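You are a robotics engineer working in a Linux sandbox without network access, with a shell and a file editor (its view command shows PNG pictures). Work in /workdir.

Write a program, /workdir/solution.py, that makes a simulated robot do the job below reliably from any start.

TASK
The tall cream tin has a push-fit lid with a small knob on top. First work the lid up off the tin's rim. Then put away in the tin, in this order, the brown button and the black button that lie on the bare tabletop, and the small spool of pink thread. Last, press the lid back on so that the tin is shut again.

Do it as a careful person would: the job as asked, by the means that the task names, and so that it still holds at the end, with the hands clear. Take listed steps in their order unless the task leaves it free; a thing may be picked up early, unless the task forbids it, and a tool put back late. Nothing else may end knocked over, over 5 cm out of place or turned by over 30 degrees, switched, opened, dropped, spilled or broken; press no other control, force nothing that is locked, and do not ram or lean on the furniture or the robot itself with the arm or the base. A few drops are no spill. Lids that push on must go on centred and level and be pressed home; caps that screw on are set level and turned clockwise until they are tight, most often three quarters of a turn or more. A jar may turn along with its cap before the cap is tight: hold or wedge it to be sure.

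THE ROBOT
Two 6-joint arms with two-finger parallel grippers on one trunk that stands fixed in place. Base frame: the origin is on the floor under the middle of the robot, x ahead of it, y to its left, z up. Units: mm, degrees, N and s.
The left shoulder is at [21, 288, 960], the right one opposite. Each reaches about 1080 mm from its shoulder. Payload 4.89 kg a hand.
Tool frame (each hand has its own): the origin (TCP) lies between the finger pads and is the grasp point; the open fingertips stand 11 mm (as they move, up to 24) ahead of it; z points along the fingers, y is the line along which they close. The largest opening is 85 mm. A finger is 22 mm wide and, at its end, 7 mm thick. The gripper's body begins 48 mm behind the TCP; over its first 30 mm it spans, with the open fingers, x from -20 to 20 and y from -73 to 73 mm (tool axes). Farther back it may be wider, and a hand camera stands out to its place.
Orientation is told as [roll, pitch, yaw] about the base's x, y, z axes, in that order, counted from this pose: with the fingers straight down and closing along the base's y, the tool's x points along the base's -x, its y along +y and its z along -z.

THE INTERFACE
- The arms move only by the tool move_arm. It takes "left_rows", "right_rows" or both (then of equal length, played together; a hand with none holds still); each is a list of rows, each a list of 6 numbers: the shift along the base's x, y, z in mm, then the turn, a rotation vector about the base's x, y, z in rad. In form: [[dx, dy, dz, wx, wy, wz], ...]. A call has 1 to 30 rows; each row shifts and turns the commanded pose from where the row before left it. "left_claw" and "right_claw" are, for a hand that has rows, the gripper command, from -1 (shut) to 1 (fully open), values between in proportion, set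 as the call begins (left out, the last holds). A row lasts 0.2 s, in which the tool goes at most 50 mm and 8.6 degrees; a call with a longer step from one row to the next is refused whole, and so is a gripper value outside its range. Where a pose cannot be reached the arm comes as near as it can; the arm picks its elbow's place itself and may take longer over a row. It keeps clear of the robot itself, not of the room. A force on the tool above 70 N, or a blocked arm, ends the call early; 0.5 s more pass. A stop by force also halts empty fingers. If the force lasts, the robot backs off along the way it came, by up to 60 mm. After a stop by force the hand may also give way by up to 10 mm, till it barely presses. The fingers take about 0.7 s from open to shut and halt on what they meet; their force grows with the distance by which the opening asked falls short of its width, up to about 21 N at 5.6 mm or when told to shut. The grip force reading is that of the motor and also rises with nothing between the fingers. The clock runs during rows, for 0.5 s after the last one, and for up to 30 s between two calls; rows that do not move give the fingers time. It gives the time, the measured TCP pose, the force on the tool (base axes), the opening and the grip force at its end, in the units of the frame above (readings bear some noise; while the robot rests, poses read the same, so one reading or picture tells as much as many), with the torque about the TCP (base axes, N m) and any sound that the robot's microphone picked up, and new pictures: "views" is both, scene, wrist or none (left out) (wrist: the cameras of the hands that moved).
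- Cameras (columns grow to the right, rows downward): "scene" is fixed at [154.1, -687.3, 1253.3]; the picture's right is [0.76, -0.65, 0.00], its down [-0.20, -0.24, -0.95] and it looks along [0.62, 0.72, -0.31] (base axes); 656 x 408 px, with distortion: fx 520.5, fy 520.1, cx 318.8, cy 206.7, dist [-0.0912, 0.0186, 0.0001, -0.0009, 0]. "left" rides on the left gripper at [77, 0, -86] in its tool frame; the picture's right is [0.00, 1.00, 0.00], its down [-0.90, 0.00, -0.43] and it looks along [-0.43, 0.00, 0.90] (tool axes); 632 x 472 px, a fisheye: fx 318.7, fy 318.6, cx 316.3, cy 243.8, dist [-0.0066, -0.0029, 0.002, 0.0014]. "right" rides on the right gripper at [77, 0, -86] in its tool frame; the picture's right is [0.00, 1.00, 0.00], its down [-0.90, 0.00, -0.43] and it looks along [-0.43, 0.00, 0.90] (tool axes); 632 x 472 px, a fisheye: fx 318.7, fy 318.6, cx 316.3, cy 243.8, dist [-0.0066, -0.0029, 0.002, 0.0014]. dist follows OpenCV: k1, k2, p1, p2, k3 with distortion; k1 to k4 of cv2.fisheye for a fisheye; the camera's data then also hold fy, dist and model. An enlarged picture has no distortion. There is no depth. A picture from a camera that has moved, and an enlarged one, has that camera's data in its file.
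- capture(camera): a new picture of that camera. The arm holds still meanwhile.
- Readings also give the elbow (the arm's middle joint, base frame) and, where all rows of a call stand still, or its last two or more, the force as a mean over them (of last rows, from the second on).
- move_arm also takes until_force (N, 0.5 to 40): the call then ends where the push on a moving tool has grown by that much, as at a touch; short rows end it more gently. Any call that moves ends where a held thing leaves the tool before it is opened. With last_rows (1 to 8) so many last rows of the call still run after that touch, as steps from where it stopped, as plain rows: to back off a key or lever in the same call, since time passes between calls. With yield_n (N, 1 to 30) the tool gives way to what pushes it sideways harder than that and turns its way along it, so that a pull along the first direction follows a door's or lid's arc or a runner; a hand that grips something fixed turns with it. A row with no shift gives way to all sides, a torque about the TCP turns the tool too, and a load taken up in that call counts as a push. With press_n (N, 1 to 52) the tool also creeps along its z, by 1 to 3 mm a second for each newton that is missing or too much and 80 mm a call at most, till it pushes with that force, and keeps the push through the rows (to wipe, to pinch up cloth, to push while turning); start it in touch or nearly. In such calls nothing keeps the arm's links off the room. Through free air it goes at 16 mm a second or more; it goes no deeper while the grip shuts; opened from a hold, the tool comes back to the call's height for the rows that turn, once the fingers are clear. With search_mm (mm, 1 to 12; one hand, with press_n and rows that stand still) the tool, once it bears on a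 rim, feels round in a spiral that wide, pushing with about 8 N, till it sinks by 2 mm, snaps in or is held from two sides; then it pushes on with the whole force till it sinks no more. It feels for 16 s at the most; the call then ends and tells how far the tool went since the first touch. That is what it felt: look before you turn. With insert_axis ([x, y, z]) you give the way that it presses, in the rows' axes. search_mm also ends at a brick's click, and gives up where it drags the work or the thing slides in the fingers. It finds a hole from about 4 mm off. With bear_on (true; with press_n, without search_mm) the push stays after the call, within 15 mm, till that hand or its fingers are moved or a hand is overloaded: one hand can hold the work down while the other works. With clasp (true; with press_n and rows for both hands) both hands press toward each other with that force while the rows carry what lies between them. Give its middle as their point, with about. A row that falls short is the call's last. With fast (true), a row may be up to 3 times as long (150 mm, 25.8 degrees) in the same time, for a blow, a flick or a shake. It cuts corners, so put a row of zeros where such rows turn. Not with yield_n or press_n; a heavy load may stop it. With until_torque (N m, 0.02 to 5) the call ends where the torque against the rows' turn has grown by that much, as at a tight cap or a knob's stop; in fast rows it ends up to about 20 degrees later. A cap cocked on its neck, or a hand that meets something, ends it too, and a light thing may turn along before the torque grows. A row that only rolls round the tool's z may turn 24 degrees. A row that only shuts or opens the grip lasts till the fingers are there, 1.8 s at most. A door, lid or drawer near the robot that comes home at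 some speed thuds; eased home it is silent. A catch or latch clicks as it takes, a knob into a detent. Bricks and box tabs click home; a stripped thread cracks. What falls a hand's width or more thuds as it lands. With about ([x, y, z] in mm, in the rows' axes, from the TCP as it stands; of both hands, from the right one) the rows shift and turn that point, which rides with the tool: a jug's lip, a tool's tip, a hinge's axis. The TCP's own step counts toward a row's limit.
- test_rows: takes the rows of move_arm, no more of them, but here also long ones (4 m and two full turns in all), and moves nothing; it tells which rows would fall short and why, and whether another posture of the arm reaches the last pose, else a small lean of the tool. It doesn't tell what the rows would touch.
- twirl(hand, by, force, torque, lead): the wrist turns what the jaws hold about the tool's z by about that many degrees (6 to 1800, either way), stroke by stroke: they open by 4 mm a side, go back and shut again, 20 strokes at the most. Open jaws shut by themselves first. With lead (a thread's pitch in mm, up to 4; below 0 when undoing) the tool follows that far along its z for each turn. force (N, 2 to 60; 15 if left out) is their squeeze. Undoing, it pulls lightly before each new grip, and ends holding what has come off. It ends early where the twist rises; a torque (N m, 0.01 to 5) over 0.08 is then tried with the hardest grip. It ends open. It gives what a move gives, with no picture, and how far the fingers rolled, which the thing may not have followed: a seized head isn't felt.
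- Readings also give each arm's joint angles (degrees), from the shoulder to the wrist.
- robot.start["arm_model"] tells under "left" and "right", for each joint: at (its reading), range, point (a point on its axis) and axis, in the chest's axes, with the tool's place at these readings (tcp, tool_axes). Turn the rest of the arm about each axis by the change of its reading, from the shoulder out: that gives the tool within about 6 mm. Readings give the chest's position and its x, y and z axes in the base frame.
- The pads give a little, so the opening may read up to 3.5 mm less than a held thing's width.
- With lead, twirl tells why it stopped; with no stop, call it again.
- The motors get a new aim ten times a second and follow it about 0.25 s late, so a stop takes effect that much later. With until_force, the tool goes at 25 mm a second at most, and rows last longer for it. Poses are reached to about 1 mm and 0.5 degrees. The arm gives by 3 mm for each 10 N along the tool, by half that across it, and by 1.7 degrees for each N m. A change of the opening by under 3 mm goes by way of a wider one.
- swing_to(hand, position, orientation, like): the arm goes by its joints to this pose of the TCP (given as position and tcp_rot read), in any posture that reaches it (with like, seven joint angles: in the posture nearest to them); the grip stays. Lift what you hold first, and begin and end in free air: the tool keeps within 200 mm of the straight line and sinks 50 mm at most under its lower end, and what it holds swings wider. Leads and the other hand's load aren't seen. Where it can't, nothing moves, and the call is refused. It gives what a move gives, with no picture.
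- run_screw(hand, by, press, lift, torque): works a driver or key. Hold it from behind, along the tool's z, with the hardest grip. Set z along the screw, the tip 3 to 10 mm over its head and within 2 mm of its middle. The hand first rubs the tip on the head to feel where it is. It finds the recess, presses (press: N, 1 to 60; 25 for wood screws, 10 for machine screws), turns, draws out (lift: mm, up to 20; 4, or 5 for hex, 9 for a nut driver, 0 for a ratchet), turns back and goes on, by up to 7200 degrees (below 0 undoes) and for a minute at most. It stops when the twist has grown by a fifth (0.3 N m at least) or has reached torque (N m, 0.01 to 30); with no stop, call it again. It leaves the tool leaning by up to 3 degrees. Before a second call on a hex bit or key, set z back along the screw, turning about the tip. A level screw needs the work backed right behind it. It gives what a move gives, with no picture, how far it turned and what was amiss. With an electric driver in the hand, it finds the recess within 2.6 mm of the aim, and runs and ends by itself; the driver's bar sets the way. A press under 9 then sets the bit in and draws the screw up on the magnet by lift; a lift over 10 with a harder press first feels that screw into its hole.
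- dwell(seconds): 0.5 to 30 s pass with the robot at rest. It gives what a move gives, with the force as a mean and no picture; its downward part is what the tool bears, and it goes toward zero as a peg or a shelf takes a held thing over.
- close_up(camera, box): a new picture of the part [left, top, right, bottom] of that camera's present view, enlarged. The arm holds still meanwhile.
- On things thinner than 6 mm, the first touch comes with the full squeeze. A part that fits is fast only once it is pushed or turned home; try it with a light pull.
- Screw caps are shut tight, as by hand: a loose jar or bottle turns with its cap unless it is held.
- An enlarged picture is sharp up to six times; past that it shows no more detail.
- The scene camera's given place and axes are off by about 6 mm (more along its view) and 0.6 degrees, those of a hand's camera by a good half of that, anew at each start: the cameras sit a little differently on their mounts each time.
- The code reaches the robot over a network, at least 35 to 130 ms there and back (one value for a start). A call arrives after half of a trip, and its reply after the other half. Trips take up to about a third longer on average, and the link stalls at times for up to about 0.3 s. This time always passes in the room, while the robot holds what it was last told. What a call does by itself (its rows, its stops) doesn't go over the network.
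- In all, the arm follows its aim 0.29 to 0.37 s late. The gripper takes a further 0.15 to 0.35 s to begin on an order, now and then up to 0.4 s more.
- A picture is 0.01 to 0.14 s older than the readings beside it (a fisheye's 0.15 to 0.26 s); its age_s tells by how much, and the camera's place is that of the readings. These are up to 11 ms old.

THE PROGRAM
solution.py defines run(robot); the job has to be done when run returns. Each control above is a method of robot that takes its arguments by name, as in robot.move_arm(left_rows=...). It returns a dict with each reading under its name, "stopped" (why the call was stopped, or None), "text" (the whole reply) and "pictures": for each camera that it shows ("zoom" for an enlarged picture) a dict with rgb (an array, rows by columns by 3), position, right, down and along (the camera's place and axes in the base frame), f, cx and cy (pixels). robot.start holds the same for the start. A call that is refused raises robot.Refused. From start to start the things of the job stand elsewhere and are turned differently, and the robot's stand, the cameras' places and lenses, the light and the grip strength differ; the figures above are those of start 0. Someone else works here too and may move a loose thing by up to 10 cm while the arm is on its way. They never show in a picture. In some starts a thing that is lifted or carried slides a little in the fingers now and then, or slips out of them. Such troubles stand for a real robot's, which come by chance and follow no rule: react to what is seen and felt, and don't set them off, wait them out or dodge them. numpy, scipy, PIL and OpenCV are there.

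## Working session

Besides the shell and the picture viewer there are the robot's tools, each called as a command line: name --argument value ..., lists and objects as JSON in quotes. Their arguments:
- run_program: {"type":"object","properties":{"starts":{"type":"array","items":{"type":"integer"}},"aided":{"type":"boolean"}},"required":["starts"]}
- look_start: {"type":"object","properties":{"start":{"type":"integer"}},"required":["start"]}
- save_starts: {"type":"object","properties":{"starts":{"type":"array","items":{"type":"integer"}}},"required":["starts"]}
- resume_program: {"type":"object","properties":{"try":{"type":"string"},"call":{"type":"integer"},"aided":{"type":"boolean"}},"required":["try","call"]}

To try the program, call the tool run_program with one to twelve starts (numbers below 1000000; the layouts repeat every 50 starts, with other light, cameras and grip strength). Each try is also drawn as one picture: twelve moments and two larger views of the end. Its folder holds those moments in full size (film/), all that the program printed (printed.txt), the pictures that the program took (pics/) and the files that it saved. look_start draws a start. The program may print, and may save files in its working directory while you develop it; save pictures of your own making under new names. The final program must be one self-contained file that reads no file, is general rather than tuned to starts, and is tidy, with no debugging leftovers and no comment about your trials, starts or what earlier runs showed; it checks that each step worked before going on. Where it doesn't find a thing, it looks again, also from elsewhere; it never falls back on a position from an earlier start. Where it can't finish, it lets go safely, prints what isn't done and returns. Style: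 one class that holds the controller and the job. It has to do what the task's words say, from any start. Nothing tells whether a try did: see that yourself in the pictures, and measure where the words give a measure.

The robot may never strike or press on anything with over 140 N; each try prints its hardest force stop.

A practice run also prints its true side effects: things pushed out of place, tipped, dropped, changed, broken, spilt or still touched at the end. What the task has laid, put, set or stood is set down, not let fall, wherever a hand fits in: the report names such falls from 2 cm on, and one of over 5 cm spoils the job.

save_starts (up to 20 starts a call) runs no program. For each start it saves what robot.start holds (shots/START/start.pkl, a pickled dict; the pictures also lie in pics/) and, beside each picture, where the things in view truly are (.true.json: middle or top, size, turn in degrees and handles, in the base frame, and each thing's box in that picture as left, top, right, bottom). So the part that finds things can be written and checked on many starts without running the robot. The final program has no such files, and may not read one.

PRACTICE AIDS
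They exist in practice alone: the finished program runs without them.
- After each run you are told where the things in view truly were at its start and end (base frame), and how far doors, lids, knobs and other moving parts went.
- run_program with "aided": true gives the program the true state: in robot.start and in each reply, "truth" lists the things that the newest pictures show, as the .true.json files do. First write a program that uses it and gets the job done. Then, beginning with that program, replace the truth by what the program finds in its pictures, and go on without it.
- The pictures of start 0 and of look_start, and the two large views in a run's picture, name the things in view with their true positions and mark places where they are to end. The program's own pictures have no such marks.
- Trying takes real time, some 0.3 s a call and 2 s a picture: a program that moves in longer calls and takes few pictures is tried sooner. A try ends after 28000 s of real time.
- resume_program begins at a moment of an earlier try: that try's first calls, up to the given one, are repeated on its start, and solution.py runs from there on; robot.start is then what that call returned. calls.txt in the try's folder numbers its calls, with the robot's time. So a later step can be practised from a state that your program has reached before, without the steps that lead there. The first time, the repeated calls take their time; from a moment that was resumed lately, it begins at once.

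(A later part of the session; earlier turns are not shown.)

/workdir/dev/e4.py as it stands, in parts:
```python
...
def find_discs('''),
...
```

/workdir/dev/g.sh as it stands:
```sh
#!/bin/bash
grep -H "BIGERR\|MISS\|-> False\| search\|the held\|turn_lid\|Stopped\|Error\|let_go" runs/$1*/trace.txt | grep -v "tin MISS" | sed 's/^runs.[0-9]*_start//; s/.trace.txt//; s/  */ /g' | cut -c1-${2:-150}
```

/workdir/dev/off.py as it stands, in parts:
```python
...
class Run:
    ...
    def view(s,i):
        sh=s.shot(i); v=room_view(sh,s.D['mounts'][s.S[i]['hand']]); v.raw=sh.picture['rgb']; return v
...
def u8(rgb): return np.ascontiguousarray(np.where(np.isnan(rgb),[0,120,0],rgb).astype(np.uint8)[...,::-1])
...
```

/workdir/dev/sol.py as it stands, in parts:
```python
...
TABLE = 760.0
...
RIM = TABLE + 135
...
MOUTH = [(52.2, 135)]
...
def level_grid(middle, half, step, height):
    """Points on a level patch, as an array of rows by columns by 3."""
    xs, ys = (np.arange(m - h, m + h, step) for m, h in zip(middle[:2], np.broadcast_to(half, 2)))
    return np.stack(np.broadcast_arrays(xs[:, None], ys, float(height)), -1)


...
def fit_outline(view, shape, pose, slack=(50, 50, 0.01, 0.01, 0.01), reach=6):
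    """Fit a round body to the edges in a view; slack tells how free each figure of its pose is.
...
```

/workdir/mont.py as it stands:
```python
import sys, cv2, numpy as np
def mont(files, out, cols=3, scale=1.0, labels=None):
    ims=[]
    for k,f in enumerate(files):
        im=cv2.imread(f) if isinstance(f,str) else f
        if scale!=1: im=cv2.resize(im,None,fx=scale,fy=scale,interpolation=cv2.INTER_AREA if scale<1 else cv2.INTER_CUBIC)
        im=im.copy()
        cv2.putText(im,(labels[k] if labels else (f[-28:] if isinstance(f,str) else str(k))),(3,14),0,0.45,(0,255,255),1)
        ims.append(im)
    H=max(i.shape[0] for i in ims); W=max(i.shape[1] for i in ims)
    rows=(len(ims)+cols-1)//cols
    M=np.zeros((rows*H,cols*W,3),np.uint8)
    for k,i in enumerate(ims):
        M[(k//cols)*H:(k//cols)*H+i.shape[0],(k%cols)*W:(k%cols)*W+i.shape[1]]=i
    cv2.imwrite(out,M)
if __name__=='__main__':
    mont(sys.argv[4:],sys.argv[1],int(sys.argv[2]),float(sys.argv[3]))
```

```bash
cd /workdir; dev/g.sh 019
```

```text
28: 37 57.3 INJECT the held lid [820.8 -4.5 936. -28.7 -0.1 0.3]
28: 58 87.1 spot #12x1 lid MISS [[747.0, 369.0, 782.0]]
28: 62 94.5 INJECT the held brown button [829.9 213.1 798.2 -15.3 0.1 -0. ]
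28: 66 99.3 search ['brown button', '[829.9 213. 798.3 -15.3 0.1 -0. ]']
28: 80 117.4 spot #16x1 lid MISS [[747.0, 369.0, 782.0]]
28: 86 128.1 INJECT the held brown button [843.2 139.3 927.7 -19.6 0.4 -0. ]
28: 94 138.1 search ['brown button', '[843.2 139.3 927.8 -19.6 0.4 -0. ]']
28:114 168.1 INJECT the held brown button [845.6 135.1 812.5 -26.7 -0. -0.1]
28:122 179.1 search ['brown button', '[845.6 135.1 812.5 -26.7 -0.1 -0. ]']
28:165 243.0 spot #30x2 brown button MISS [[820.0, -4.0, 775.0], [684.0, -106.0, 762.0]]
29: 36 49.4 INJECT the held lid [ 893.8 -321.6 934.9 7. 0. -0.2]
29: 39 53.8 INJECT the held lid [ 894. -321.7 943.9 7. 0. -0.2]
29: 43 60.1 set_down -> False
29: 43 60.1 search ['lid', '[ 893.8 -321.7 954.7 7. 0. -0.2]']
29: 64 94.1 INJECT the held lid [ 877.5 -496.9 877.3 -5.5 -0. -0.1]
29: 68 99.1 set_down -> False
29: 68 99.1 search ['lid', '[ 877.5 -496.9 877.3 -5.5 -0. -0.1]']
29:139 208.4 spot #26x2 black button MISS [[894.0, -320.0, 766.0], [894.0, -322.0, 769.0]]
50: 37 51.3 INJECT the held lid [ 739.6 -301.1 954.8 9.6 -0.4 -0.2]
50: 41 56.6 search ['lid', '[ 739.5 -301. 954.9 9.6 -0.4 -0.2]']
50: 58 80.9 INJECT the held lid [ 736.8 -302.2 943.7 9.8 0.2 -0.2]
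50: 98 144.9 search ['tin']
50:108 159.9 search ['tin']
50:118 175.0 search ['tin']
50:Stopped: the inside of the tin cannot be seen. Not done: put the brown button into the tin; put the black button into the tin; put the spool into t
50:125 183.8 let_go 
52: 62 94.6 INJECT the held brown button [ 828.9 -149.2 851.1 19.6 0.2 -0.2]
52: 70 106.4 search ['brown button', '[ 828.9 -149.3 851.1 19.6 0.2 -0.2]']
52: 92 139.9 INJECT the held brown button [ 801.8 -221.2 947.5 15. 0.2 0.1]
52:100 151.1 search ['brown button', '[ 801.8 -221.2 947.6 15. 0.1 0. ]']
52:117 176.6 close_on -> False
52:131 192.3 close_on -> False
52:141 203.9 close_on -> False
52:154 218.7 close_on -> False
52:167 233.4 close_on -> False
52:178 246.0 close_on -> False
52:190 259.9 close_on -> False
52:200 271.5 close_on -> False
52:Stopped: the brown button could not be picked up. Not done: put the brown button into the tin; put the black button into the tin; put the spool int
52:200 271.5 let_go 
54: 37 51.9 INJECT the held lid [868.3 -31.8 936.2 25.6 5.3 2.5]
54: 40 56.4 INJECT the held lid [868.2 -31.9 945.8 25.6 5.3 2.5]
54: 44 61.2 . r [ 0. 0. 21.7] [868.7 -32. 958.5 25.6 5.3 2.5] w 0.1 F [-0.4, 0.1, -1.0] T [-0.01, 0.01, 0.02] stopped in row 2 (right hand): the held 
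54: 45 62.7 set_down -> False
54: 45 62.7 search ['lid', '[868.5 -32. 958.9 25.6 5.3 2.5]']
54: 66 96.8 INJECT the held lid [ 780.9 -184.6 945. 18.2 5.9 1.9]
54: 70 102.0 set_down -> False
54: 70 102.0 search ['lid', '[ 780.8 -184.6 945.1 18.2 5.9 1.9]']
54: 94 140.2 INJECT the held brown button [781.7 102.8 810.2 -23.7 0.2 0. ]
54:102 151.5 search ['brown button', '[781.7 102.9 810.2 -23.7 0.2 0. ]']
54:116 171.2 spot #23x1 spool [739.4 307.2 774. 86.4 -25.1] err [-6.6 4.2] tz 781.0 tilt 0 BIGERR
56: 36 52.7 INJECT the held lid [971.4 -45.7 937.7 22.3 23.9 9.8]
56: 39 57.7 INJECT the held lid [972.6 -46.1 946.5 22.3 23.9 9.8]
56: 43 63.0 search ['lid', '[971.2 -46. 949. 22.3 24. 9.8]']
56: 44 64.1 . r [ 0. 0. 26.] [972.5 -45.3 965.9 22.3 23.9 9.8] w 0.0 F [0.3, 0.4, -0.4] T [-0.02, 0.02, 0.0] stopped in row 1 (right hand): the held 
56:Stopped: the right arm was stopped on its way. Not done: take the lid off; put the brown button into the tin; put the black button into the tin; pu
56: 44 64.1 let_go 
```

```bash
cd /workdir; sed -n '/^ 9[0-9] \|^10[0-9] /p' runs/019_start50/trace.txt | cut -c1-170 | head -14; sed -n '/^10[0-9] \|^11[0-9] /p' runs/019_start52/trace.txt | cut -c1-210; python3 - <<'E'
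import sys; sys.path.insert(0,'dev')
from off import *
r=Run('019_start50'); n=len(r.S); q=Run('019_start52')
I=[i for i,s in enumerate(r.S) if 94<=s['call']<=101]; J=[i for i,s in enumerate(q.S) if 106<=s['call']<=118]; print(I,J)
for i in I:
    v=r.view(i); tin=r.S[i]['at']['tin']; print(v.eye,tin,[(p,fit_outline(v,MOUTH,np.r_[p[:2],TABLE,0,0],reach=10)) for p in find_discs([v],level_grid(tin,185,2.5,RIM),darkness,46,60,.1)[:2]])
mont([u8(r.view(i).rgb) for i in I][:2]+[u8(q.view(i).rgb) for i in J][-2:],'view/a.jpg',2,1)
E
```

```text
 94  139.1   look_into_tin ['right']
 98  144.9      spot #18x1 tin MISS [[740.0, -301.0, 827.0]]
 98  144.9    search ['tin']
105  153.8       spot #20x2 tin [ 739.1 -301.2  760.     0.    -0. ] err [-0.9 -0.2] tz 827.0 tilt 0
108  159.9      spot #21x1 tin MISS [[740.0, -301.0, 827.0]]
108  159.9    search ['tin']
100  151.1      spot #18x1 tin [ 774.2 -288.4  760.    -0.    -0. ] err [0.2 1.6] tz 827.0 tilt 0
100  151.1   look_into_tin -> 0
100  151.1   search ['brown button', '[ 801.8 -221.2  947.6   15.     0.1    0. ]']
107  160.7      spot #20x2 tin [ 773.8 -289.9  760.     0.     0. ] err [-0.2  0.1] tz 827.0 tilt 0
107  160.7      spot #20x2 brown button [ 802.7 -228.4  760.    -0.     0. ] err [-0.3  0.6] tz 762.0 tilt 0
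107  160.7   fetch ['brown button']
107  160.7    pick_up ['brown button', 12]
107  160.7     plan_grasp -> {'name': 'brown button', 'hand': 'right', 'pose': '[ 803.4 -226.8  786.6 -115.5  -10.3  -21.7]', 'width': 22, 'tilt': 24.0, 'cost': 54.3}
110  168.2       spot #21x1 tin [ 773.8 -290.3  760.    -0.    -0. ] err [-0.2 -0.3] tz 827.0 tilt 0
110  168.2       spot #21x1 brown button [ 803.9 -228.4  760.    -0.     0. ] err [0.9 0.6] tz 762.0 tilt 0
110  168.2       spot #21x1 black button unseen [[803.0, -229.0, 762.0], [866.0, -87.0, 762.0]]
110  168.2     plan_grasp -> {'name': 'brown button', 'hand': 'right', 'pose': '[ 804.  -228.4  786.5 -115.6   -8.6  -18. ]', 'width': 22, 'tilt': 20.0, 'cost': 50.0}
114  172.7       spot #22x1 tin MISS [[774.0, -290.0, 827.0]]
114  172.7       spot #22x1 brown button [ 803.5 -228.8  760.     0.     0. ] err [0.5 0.2] tz 762.0 tilt 0
114  172.7       spot #22x1 black button unseen [[803.0, -229.0, 762.0], [866.0, -87.0, 762.0]]
114  172.7     close_on [{'name': 'brown button', 'hand': 'right', 'pose': '[ 804.  -228.4  786.5 -115.6   -8.6  -18. ]', 'width': 22, 'tilt': 20.0, 'cost': 50.0}]
117  176.6     close_on -> False
117  176.6     plan_grasp -> {'name': 'brown button', 'hand': 'right', 'pose': '[ 803.9 -228.   786.6 -115.6   -9.5  -19.8]', 'width': 22, 'tilt': 22.0, 'cost': 52.2}
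[18] [20, 21, 22]
[ 741.42 -300.77 1055.73] [ 739.34 -301.15  760.      0.     -0.  ] [(array([ 741.84, -283.65,  895.  ]), (array([ 743.62, -292.77,  760.  ,    0.  ,   -0.  ]), np.float64(0.3114754098360656))), (array([ 714.34, -258.65,  895.  ]), (array([ 707.64, -264.62,  760.  ,    0.  ,    0.  ]), np.float64(0.3617021276595745)))]
```

View /workdir/view/a.jpg

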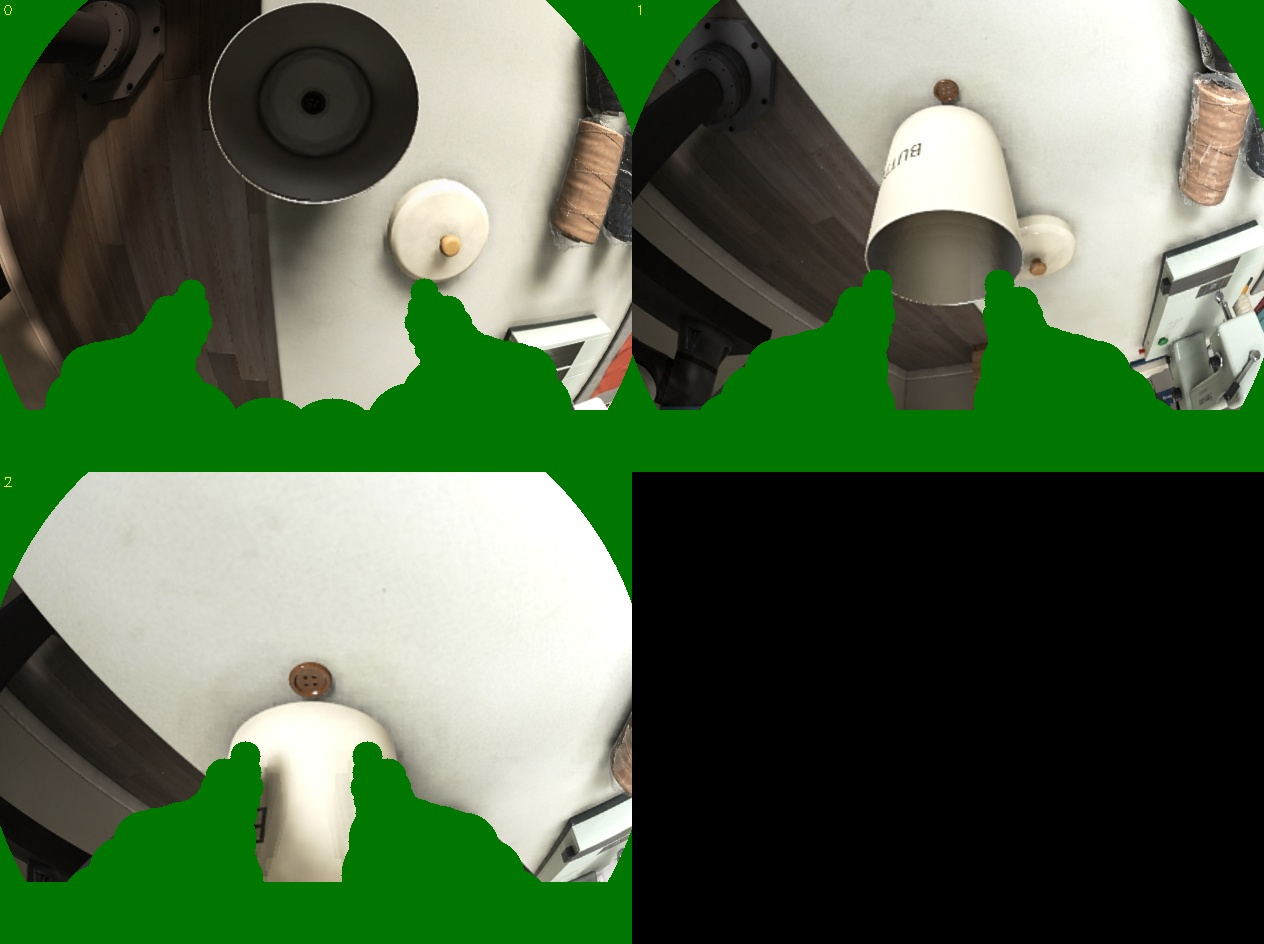

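```bash
cd /workdir; wc -l dev/sol.py; sed -n 1,420p dev/sol.py
```

```text
1187 dev/sol.py
"""Open the tin, put two buttons and a spool into it, and press its lid back on.

Everything is found with the hand cameras. Lengths are in mm, angles in degrees, all in the base frame.
A hand's pose is (x, y, z, yaw, lean x, lean y); a thing's pose is (x, y, z, lean x, lean y).
"""
from types import SimpleNamespace

import cv2
import numpy as np
from scipy import ndimage
from scipy.optimize import least_squares, minimize
from scipy.spatial.transform import Rotation

# The robot.
SIDE = {"left": 1, "right": -1}
OTHER = {"left": "right", "right": "left"}
ARM_BASE = {"left": np.array([60.0, 420.0, 960.0]), "right": np.array([60.0, -420.0, 960.0])}
LONGEST_STRETCH = 803.0
DOWN = np.diag([-1.0, 1.0, -1.0])
CAMERA_PLACE = np.array([76.5, 0.0, -86.5])
CAMERA_AXES = Rotation.from_euler("xyz", [-25.5, 0, 90], degrees=True).as_matrix()

# The table and the things. A shape is a list of rings (radius, height).
TABLE = 760.0
WORK_MIDDLE, WORK_HALF = (860, -30), (270, 610)
RIM = TABLE + 135
LID_HOME = RIM - 14
TRANSIT = RIM + 80
TIN = [(53, 0), (53, 135)]
MOUTH = [(52.2, 135)]
LID = [(56, 0.5), (55.4, 15), (53, 19.5), (48, 23), (11, 27)]
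KNOB = [(9, 35.5), (10.7, 38), (10.6, 41), (9, 43.3)]
KNOB_MIDDLE, KNOB_TOP = 39.0, 44.0
LID_LEAN = 31.0  # of a lid that rests on its knob and its shoulder
BUTTON = [(10.2, 0.4), (10.8, 2), (10.2, 3.6)]
SPOOL = [(14, -21.5), (14, 21.5)]
SPOOL_PARTS = [[(14, -21.5), (14, -17)], [(13, -17), (13, 17)], [(14, 17), (14, 21.5)]]
SHAPES = {"tin": [TIN], "lid": [LID, KNOB], "spool": [SPOOL], "brown button": [BUTTON], "black button": [BUTTON]}
ORDER = ("brown button", "black button", "spool")


# ---------------------------------------------------------------- geometry

def ways(count):
    """Level unit vectors, evenly spread."""
    return direction(np.arange(count) * 360 / count)


def direction(angle):
    return np.stack([np.cos(np.radians(angle)), np.sin(np.radians(angle))], -1)


def distance(a, b):
    """The level distance between places or poses."""
    return np.linalg.norm(np.asarray(a)[..., :2] - np.asarray(b)[..., :2], axis=-1)


def raised(pose, by):
    return pose + by * np.eye(np.shape(pose)[-1])[2]


def leaning(lean):
    """The rotation that swings a downward axis toward (lean x, lean y)."""
    return Rotation.from_rotvec(np.asarray(lean) @ [[0, -1.0, 0], [1, 0, 0]], degrees=True)


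def alike(a, b):
    """Whether two poses of a thing are about the same."""
    return distance(a, b) < 15 and abs(leaning(a[3:]).apply([0, 0, 1]) @ leaning(b[3:]).apply([0, 0, 1])) > 0.96


def tool_axes(pose):
    spin = Rotation.from_rotvec(pose[..., 3:4] * [0, 0, 1], degrees=True)
    return (leaning(pose[..., 4:]) * spin).as_matrix() @ DOWN


def pose_from(hand, place, turn):
    """The poses of a hand at these places, turned from upright by these rotations."""
    along = turn.apply([0, 0, -1])
    aside = np.linalg.norm(along[..., :2], axis=-1, keepdims=True) + 1e-9
    lean = along[..., :2] / aside * np.degrees(np.arctan2(aside, -along[..., 2:]))
    yaw, bearing = (leaning(lean).inv() * turn).as_rotvec(degrees=True)[..., 2:], heading(hand, place)[..., None]
    return np.concatenate([place, (yaw - bearing + 180) % 360 - 180 + bearing, lean], -1)


def backed(pose, by):
    """A hand's pose, drawn back along the fingers."""
    return np.r_[pose[:3] - by * tool_axes(pose)[:, 2], pose[3:]]


def hand_pose(point, yaw, tilt, offset=(0, 0, 0)):
    """The poses, tilted about the closing line, that bring an offset in the tool frame to a point."""
    yaw, tilt, _ = np.broadcast_arrays(yaw, tilt, np.asarray(point)[..., 0])
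    pose = np.concatenate([np.zeros(yaw.shape + (3,)), yaw[..., None], tilt[..., None] * direction(yaw)], -1)
    pose[..., :3] = point - (tool_axes(pose) @ np.asarray(offset, float)[..., None])[..., 0]
    return pose


def heading(hand, point):
    """The bearing of a point from an arm's base."""
    way = np.asarray(point)[..., :2] - ARM_BASE[hand][:2]
    return np.degrees(np.arctan2(way[..., 1], way[..., 0]))


def in_reach(hand, pose):
    """Whether the upper arm and the forearm span the way to the wrist in these poses."""
    along = tool_axes(pose)[..., 2]
    wrist = pose[..., :3] - 242 * along
    swing = heading(hand, wrist) + SIDE[hand] * np.degrees(np.arcsin(134 / distance(wrist, ARM_BASE[hand])))
    across = direction(swing + 90) @ np.eye(2, 3)
    link = np.cross(along, across)
    link *= 100 / np.linalg.norm(link, axis=-1, keepdims=True)
    return np.linalg.norm(wrist - link + SIDE[hand] * 134 * across - ARM_BASE[hand], axis=-1) <= LONGEST_STRETCH


def leant_to_reach(hand, poses):
    """These poses, with the hand leaning outward as far as each one needs."""
    poses = np.array(poses, float)
    for _ in range(80):
        short = ~in_reach(hand, poses)
        if not short.any():
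            break
        poses[..., 4:] += 0.5 * short[..., None] * direction(heading(hand, poses))
    return poses


def tip_reach(width):
    """How far the fingertips stand ahead of the TCP at this opening."""
    return np.sqrt(57.5 ** 2 - (0.485 * (width - 10)) ** 2) - 33.4


def pad_point(width, tilt, over):
    """The middle, in the tool frame, of a level line across the pads, so far over their lowest corner."""
    sine, cosine = np.sin(np.radians(abs(tilt))), np.cos(np.radians(tilt))
    inward = np.clip((over - 0.8) / (2 * sine + 1e-9), 3, 11)
    return np.stack([np.sign(tilt) * (11 - inward), 0 * tilt, tip_reach(width) - (over - inward * sine) / cosine], -1)


def hand_balls(width):
    """The hand as rows of (x, y, z, radius) in the tool frame; the last six are its body and camera."""
    tip, half = tip_reach(width), width / 2
    balls = [(x, half + 3.5, tip - back, 4) for x in (-7.5, 0, 7.5) for back in (4, 12, 20, 28)]
    balls += [(x, half + 9, tip - back, 5) for x in (-7, 7) for back in (17, 24, 31)]
    balls += [(x, half + 8, tip - 38, 9) for x in (-4, 4)] + [(x, 7, -58, 10) for x in (-10, 10)]
    joints = [(half + 12, tip - 44), (half + 26, tip - 51), (56 + width / 12, -64 - width / 3.6)]
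    for start, end in zip(joints, joints[1:]):
        balls += [(x, y, z, 9) for x in (-5, 5) for y, z in np.linspace(start, end, 5)]
    balls += [(x, y, z, 10) for x in (-10, 10) for y, z in np.linspace((half + 4, tip - 50), (16, -62), 4)]
    balls += [(x, -y, z, radius) for x, y, z, radius in balls]
    balls += [(0, 0, z, 45) for z in (-110, -135, -160, -190)] + [(50, 0, -100, 24), (80, 0, -94, 26)]
    return np.array(balls, float)


def carried(balls, pose):
    """Where the centres of balls on a hand are, in each of some poses."""
    return pose[..., None, :3] + balls[:, :3] @ np.swapaxes(tool_axes(pose), -1, -2)


def body_points(shape, pose, count=72):
    """Points on the rings of a shape in this pose."""
    points = np.vstack([np.c_[radius * ways(count), np.full(count, height)] for radius, height in shape])
    return leaning(pose[3:]).apply(points) + pose[:3]


def level_grid(middle, half, step, height):
    """Points on a level patch, as an array of rows by columns by 3."""
    xs, ys = (np.arange(m - h, m + h, step) for m, h in zip(middle[:2], np.broadcast_to(half, 2)))
    return np.stack(np.broadcast_arrays(xs[:, None], ys, float(height)), -1)


# ---------------------------------------------------------------- pictures

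def lens_view(shot, mount, place=np.zeros(3), axes=np.eye(3)):
    """A shot as a view. mount is how far the camera sits off its given place (x, y, z, roll)."""
    picture = shot.picture
    roll = Rotation.from_euler("z", mount[3], degrees=True).as_matrix()
    return SimpleNamespace(rgb=picture["rgb"].astype(np.float32), eye=place + axes @ (CAMERA_PLACE + mount[:3]),
                           axes=axes @ CAMERA_AXES @ roll, focal=np.array([picture["f"], picture["fy"]]),
                           centre=np.array([picture["cx"], picture["cy"]]), dist=picture["dist"])


def room_view(shot, mount):
    """A shot as a view in the base frame, with the hand and the lens's rim blanked out."""
    view = lens_view(shot, mount, shot.pose[:3], tool_axes(shot.pose))
    balls = hand_balls(shot.width)[:-6]
    centres = carried(balls, shot.pose)
    sizes = 1.1 * (balls[:, 3] + 1) * view.focal[0] / np.linalg.norm(centres - view.eye, axis=1) + 1
    for pixel, size in zip(project(view, centres), sizes):
        cv2.circle(view.rgb, (int(pixel[0]), int(pixel[1])), int(size), [np.nan] * 3, -1)
    rows, columns = np.indices(view.rgb.shape[:2])
    right, down = (columns - view.centre[0]) / view.focal[0], (rows - view.centre[1]) / view.focal[1]
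    view.rgb[(np.hypot(right, down) > 1.05) | (down > 0.52)] = np.nan
    return view


def project(view, points):
    """The pixels at which a fisheye view shows these points."""
    local = (points - view.eye) @ view.axes
    aside = np.hypot(local[..., 0], local[..., 1]) + 1e-9
    angle = np.arctan2(aside, local[..., 2])
    bent = angle * np.polyval([*view.dist[::-1], 1], np.minimum(angle, 1.6) ** 2)
    return local[..., :2] * (bent / aside)[..., None] * view.focal + view.centre


def sample(view, points):
    """The colours that a view shows at an array of points; NaN where they are hidden."""
    pixels = project(view, points).astype(np.float32)
    return cv2.remap(view.rgb, pixels, None, cv2.INTER_LINEAR, borderValue=[np.nan] * 3)


def fill_hull(image, pixels, value):
    cv2.fillConvexPoly(image, cv2.convexHull(np.round(pixels * 16).astype(np.int32)), value, shift=4)


def without(view, things):
    """A copy of a view in which these things (poses by name) are blanked out."""
    rgb = view.rgb.copy()
    for name, pose in things.items():
        for shape in SHAPES[name]:
            grown = [(radius + 2, height) for radius, height in shape]
            fill_hull(rgb, project(view, body_points(grown, pose)), [np.nan] * 3)
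    return SimpleNamespace(**{**vars(view), "rgb": rgb})


def facing(views, point):
    """Those views that show a point from well above it, nearest first."""
    views = [view for view in views if distance(view.eye, point) < 1.5 * (view.eye[2] - point[2])
             and np.isfinite(sample(view, level_grid(point, 12, 4, point[2]))).mean() > 0.5]
    return sorted(views, key=lambda view: np.linalg.norm(view.eye - point[:3]))


def darkness(rgb):
    return -np.log(rgb.mean(-1) + 10)


def warmth(rgb):
    return np.log((rgb[..., 0] + 6) / (rgb[..., 2] + 6))


def pinkness(rgb):
    red, green, blue = np.moveaxis(np.log(rgb + 6), -1, 0)
    return np.minimum(red - green, 2 * (blue - green) + 0.4)


def edginess(rgb):
    """Whether an edge runs near each cell of a picture, from 0 to 1."""
    slope = np.hypot(*np.gradient(darkness(rgb))) + 2 * np.hypot(*np.gradient(warmth(rgb)))
    return np.where(np.isnan(slope), np.nan, ndimage.maximum_filter(np.nan_to_num(slope / 0.1).clip(0, 1), 5))


def mean_of(maps):
    """The mean of several views' maps, over those views that show each place."""
    return np.nansum(maps, 0) / np.maximum(np.isfinite(maps).sum(0), 1)


def best_of(found, least):
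    """The best of some (score, pose) pairs, if its score is high enough."""
    score, pose = max(found, key=lambda entry: entry[0], default=(0, None))
    return pose if score > least else None


def find_discs(views, grid, quality, inner, outer, least):
    """Places on a grid where a quality of the colour is higher on an inner ring than on an outer, best first."""
    step = grid[0, 1, 1] - grid[0, 0, 1]
    maps = []
    for view in views:
        layer = quality(sample(view, grid))
        rings = [[cv2.warpAffine(layer, np.c_[np.eye(2), radius * way / step], layer.shape[::-1], borderValue=np.nan)
                  for way in ways(16)] for radius in (inner, outer)]
        drops = np.sort(np.subtract(*rings), 0)
        seen = np.isfinite(drops).sum(0)
        weakest = np.take_along_axis(drops, 3 * seen[None] // 8, 0)[0]
        maps.append(np.where(seen > 8, np.maximum(weakest, 0), np.nan))
    support = np.minimum(np.isfinite(maps).sum(0) + 1, 4) / min(len(views) + 1, 4)
    score = ndimage.gaussian_filter(mean_of(maps) * support, 1)
    peak = (score == ndimage.maximum_filter(score, 11)) & (score > least)
    return grid[peak][np.argsort(-score[peak])][:8]


def fit_outline(view, shape, pose, slack=(50, 50, 0.01, 0.01, 0.01), reach=6):
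    """Fit a round body to the edges in a view; slack tells how free each figure of its pose is.

    Returns the pose, and the share of the outline in view that lies on an edge.
    """
    outward, start = ways(72), np.array(pose, float)
    height = start[2] + shape[0][1]
    pixel = np.linalg.norm(view.eye - [*start[:2], height]) / view.focal[0]
    along = np.arange(-reach - 4 * pixel, reach + 4 * pixel, pixel / 3)

    def outline(pose):
        rays = body_points(shape, pose) - view.eye
        flat = view.eye[:2] + rays[:, :2] * (height - view.eye[2]) / rays[:, 2:]
        return flat[np.argmax(flat @ outward.T, 0)]

    def edges(points):
        line = points[:, None] + along[:, None] * outward[:, None]
        rgb = np.log(sample(view, np.dstack([line, np.full(line.shape[:2], height)])) + 40)
        slope = np.linalg.norm(ndimage.gaussian_filter1d(rgb, 1.5, 1, order=1, truncate=2.5), axis=-1)
        return np.nan_to_num(slope), np.isfinite(slope[:, abs(along) < 2 * pixel]).all(1)

    def misses(figures):
        pose, blur = figures[:5], figures[5]
        return np.r_[((outline(pose) * outward).sum(1) - found)[sharp] / pixel + blur, (pose - start) / slack, blur]

    pose, rows = start.copy(), np.arange(len(outward))
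    shifts = level_grid([0, 0], reach, pixel / 1.5, 0)[..., :2].reshape(-1, 2)
    shifts = shifts[np.linalg.norm(shifts, axis=1) < reach]
    votes = np.sqrt(edges(outline(pose))[0])[rows, np.searchsorted(along, shifts @ outward.T)].sum(1)
    pose[:2] += shifts[np.argmax(votes)]
    for window in (4 * pixel, 2.5 * pixel):
        points = outline(pose)
        slope, seen = edges(points)
        best = np.argmax(slope * (abs(along) < window), 1).clip(1, len(along) - 2)
        before, top, after = (slope[rows, best + i] for i in (-1, 0, 1))
        sharp = seen & (top > 0.005) & (top >= before) & (top > after)
        offset = along[best] + pixel / 6 * (before - after) / np.minimum(before + after - 2 * top, -1e-9)
        found = (points * outward).sum(1) + offset
        fit = least_squares(misses, np.r_[pose, 0], loss="soft_l1", f_scale=0.4, x_scale=np.minimum([*slack, 1], 1))
        pose = fit.x[:5]
    return pose, (abs(fit.fun[:-6]) < 1.2).sum() / max(seen.sum(), 30)


def rate_lid(view, place):
    """Fit the lid's knob near a place. Returns the lid's pose, and how much the rest looks like the lid."""
    pose, share = fit_outline(view, KNOB, np.r_[place[:2], place[2] - KNOB_MIDDLE, 0, 0])
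    rings = [(5, 44), (8, 43), (24, 26), (33, 25), (42, 24)]
    rgb = sample(view, np.array([body_points([ring], pose) for ring in rings]))
    knob, dome = (part[np.isfinite(part[..., 0])] for part in (rgb[:2], rgb[2:]))
    if len(knob) < 40 or len(dome) < 60:
        return pose, 0
    dark, warm = darkness(dome), warmth(dome)
    plain = np.mean((abs(dark - np.median(dark)) < 0.3) & (abs(warm - np.median(warm)) < 0.1))
    rim = fit_outline(view, LID, pose, reach=4)[1]
    signs = [share / 0.7, plain / 0.5, (rim / 0.6) ** 2, (np.median(warmth(knob)) - np.median(warm)) / 0.4]
    return pose, np.clip(signs, 0, 1).prod() * (1 + 0.1 * rim)


def fit_overturned_lid(views, place):
    """Fit the lid, level or leaning on its knob, to two or more views. Returns how well it matches, and its pose."""
    fits = []
    for lean in [(180, 0), *(180 - LID_LEAN) * ways(20)]:
        poses, shares = zip(*[fit_outline(view, [(55.5, 0)], np.r_[place, lean], reach=16) for view in views])
        pose = np.mean(poses, 0)
        fits.append((np.mean(shares) - 0.05 * distance(poses, pose).max(), pose))
    return max(fits, key=lambda fit: fit[0])


def rate_button(view, place, table):
    """Fit a button near a place. Returns its pose, how much it is like one on bare table, and how brown it is."""
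    pose, share = fit_outline(view, BUTTON, np.r_[place[:2], TABLE, 0, 0])
    rings = np.array([body_points([ring], pose, 32) for ring in [(7, 3), (9, 3), (13.5, 2), (19, 0), (25, 0), (31, 0)]])
    rgb = np.where(look_up(table, table.edge, rings)[..., None] > 4, sample(view, rings), np.nan)
    dark, warm = darkness(rgb), warmth(rgb)
    if np.isfinite(dark[1] - dark[2]).sum() < 12 or np.isnan(dark[3:]).all():
        return pose, 0, 0
    inner, around = np.fmax(dark[0], dark[1]), dark[3:][np.isfinite(dark[3:])]
    plain = np.percentile(around, 30)
    step, depth = np.nanmedian(inner - dark[2]), np.nanmedian(inner) - plain
    score = share * np.mean(abs(around - plain) < 0.35) * np.clip(step / max(0.9 * depth, 0.6), 0, 1) ** 2
    return pose, score, np.nanmedian(warm[:2]) - np.nanmedian(warm[3:])


def fit_spool(views, middle):
    """Fit the spool, standing or lying, to the pink and wood colours round a place.

    Returns its pose and how well it matches, up to 1.
    """
    crops = []
    for view in views:
        corner = project(view, middle) - 70
        rgb = cv2.warpAffine(view.rgb, np.c_[np.eye(2), -corner], (140, 140), borderValue=[np.nan] * 3)
        glare = rgb[..., 1] > 244
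        table = np.nanpercentile(rgb, 70, (0, 1)) + 1
        rgb = rgb * table.mean() / table
        pink = np.clip((pinkness(rgb) - 0.17) * 10, np.where(glare, -0.15, -1), 1)
        yellow = (rgb[..., 0] - rgb[..., 2]) / 12
        wood = np.clip(yellow - np.where(glare, 0.7, 1.7), np.where(glare, -0.15, -1), 1)
        gains = [0 * pink, np.minimum(wood, 0.5 - pink), pink, -np.maximum(pink, (yellow - 3).clip(0, 0.7))]
        crops.append((view, corner, np.nan_to_num(gains)))

    def match(pose):
        parts = [body_points(part, pose, 16) for part in SPOOL_PARTS]
        halo = body_points([(21, -28), (21, 28)], pose, 12)
        gain, weight = np.zeros(4), np.ones(4)
        for view, corner, gains in crops:
            labels = np.zeros((140, 140), np.uint8)
            fill_hull(labels, project(view, halo) - corner, 3)
            above = leaning(pose[3:]).apply([0, 0, 1]) @ (view.eye - pose[:3])
            for index in (0, 1, 2) if above > 17 else (2, 1, 0) if above < -17 else (1, 0, 2):
                fill_hull(labels, project(view, parts[index]) - corner, 1 + index % 2)
            values = np.take_along_axis(gains, labels[None], 0).ravel()
            gain += np.bincount(labels.ravel(), values, 4)
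            weight += np.bincount(labels.ravel(), 0.3 + 0.7 * abs(values), 4)
        return gain, weight

    def pose_of(figures, lying):
        return np.r_[figures[:2], TABLE + (14 if lying else 21.5), 90 * lying * direction(4 * figures[2])]

    fits = []
    for lying, turn in [(False, 0), (True, 0), (True, 11), (True, 22), (True, 34)]:
        simplex = np.r_[middle[:2], turn] + np.vstack([np.zeros(3), 5 * np.eye(3)])
        fit = minimize(lambda figures: -match(pose_of(figures, lying))[0].sum(), simplex[0], method="Nelder-Mead",
                       options={"initial_simplex": simplex, "xatol": 0.4, "fatol": 10, "maxfev": 90})
        fits.append((fit.fun, pose_of(fit.x, lying)))
    pose = min(fits, key=lambda fit: fit[0])[1]
    gain, weight = match(pose)
    return pose, (gain.sum() + np.minimum(gain[1:], 0).sum()) / weight[1:3].sum()


def finger_edges(width):
    """Points on those edges of the fingertips that a hand camera sees, and the way out from each."""
    tip, half = tip_reach(width) - 3.9, width / 2
    edges = []
    for side in (-1, 1):
        edges += [(11, side * (half + y), tip, 1, 0, 1) for y in (1.3, 2.5, 3.7, 4.9)]
        edges += [(x, side * (half - 0.65), tip, 0, -side, 0) for x in (-5, -2, 1, 4)]
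        edges += [(-11, side * (half + 0.3), tip - back, 0, -side, 0) for back in (8, 13, 18, 23)]
        edges += [(11, side * (half + 6.75), tip - back, 0, side, 0) for back in (2, 4, 6)]
    return np.hsplit(np.array(edges, float), 2)
```

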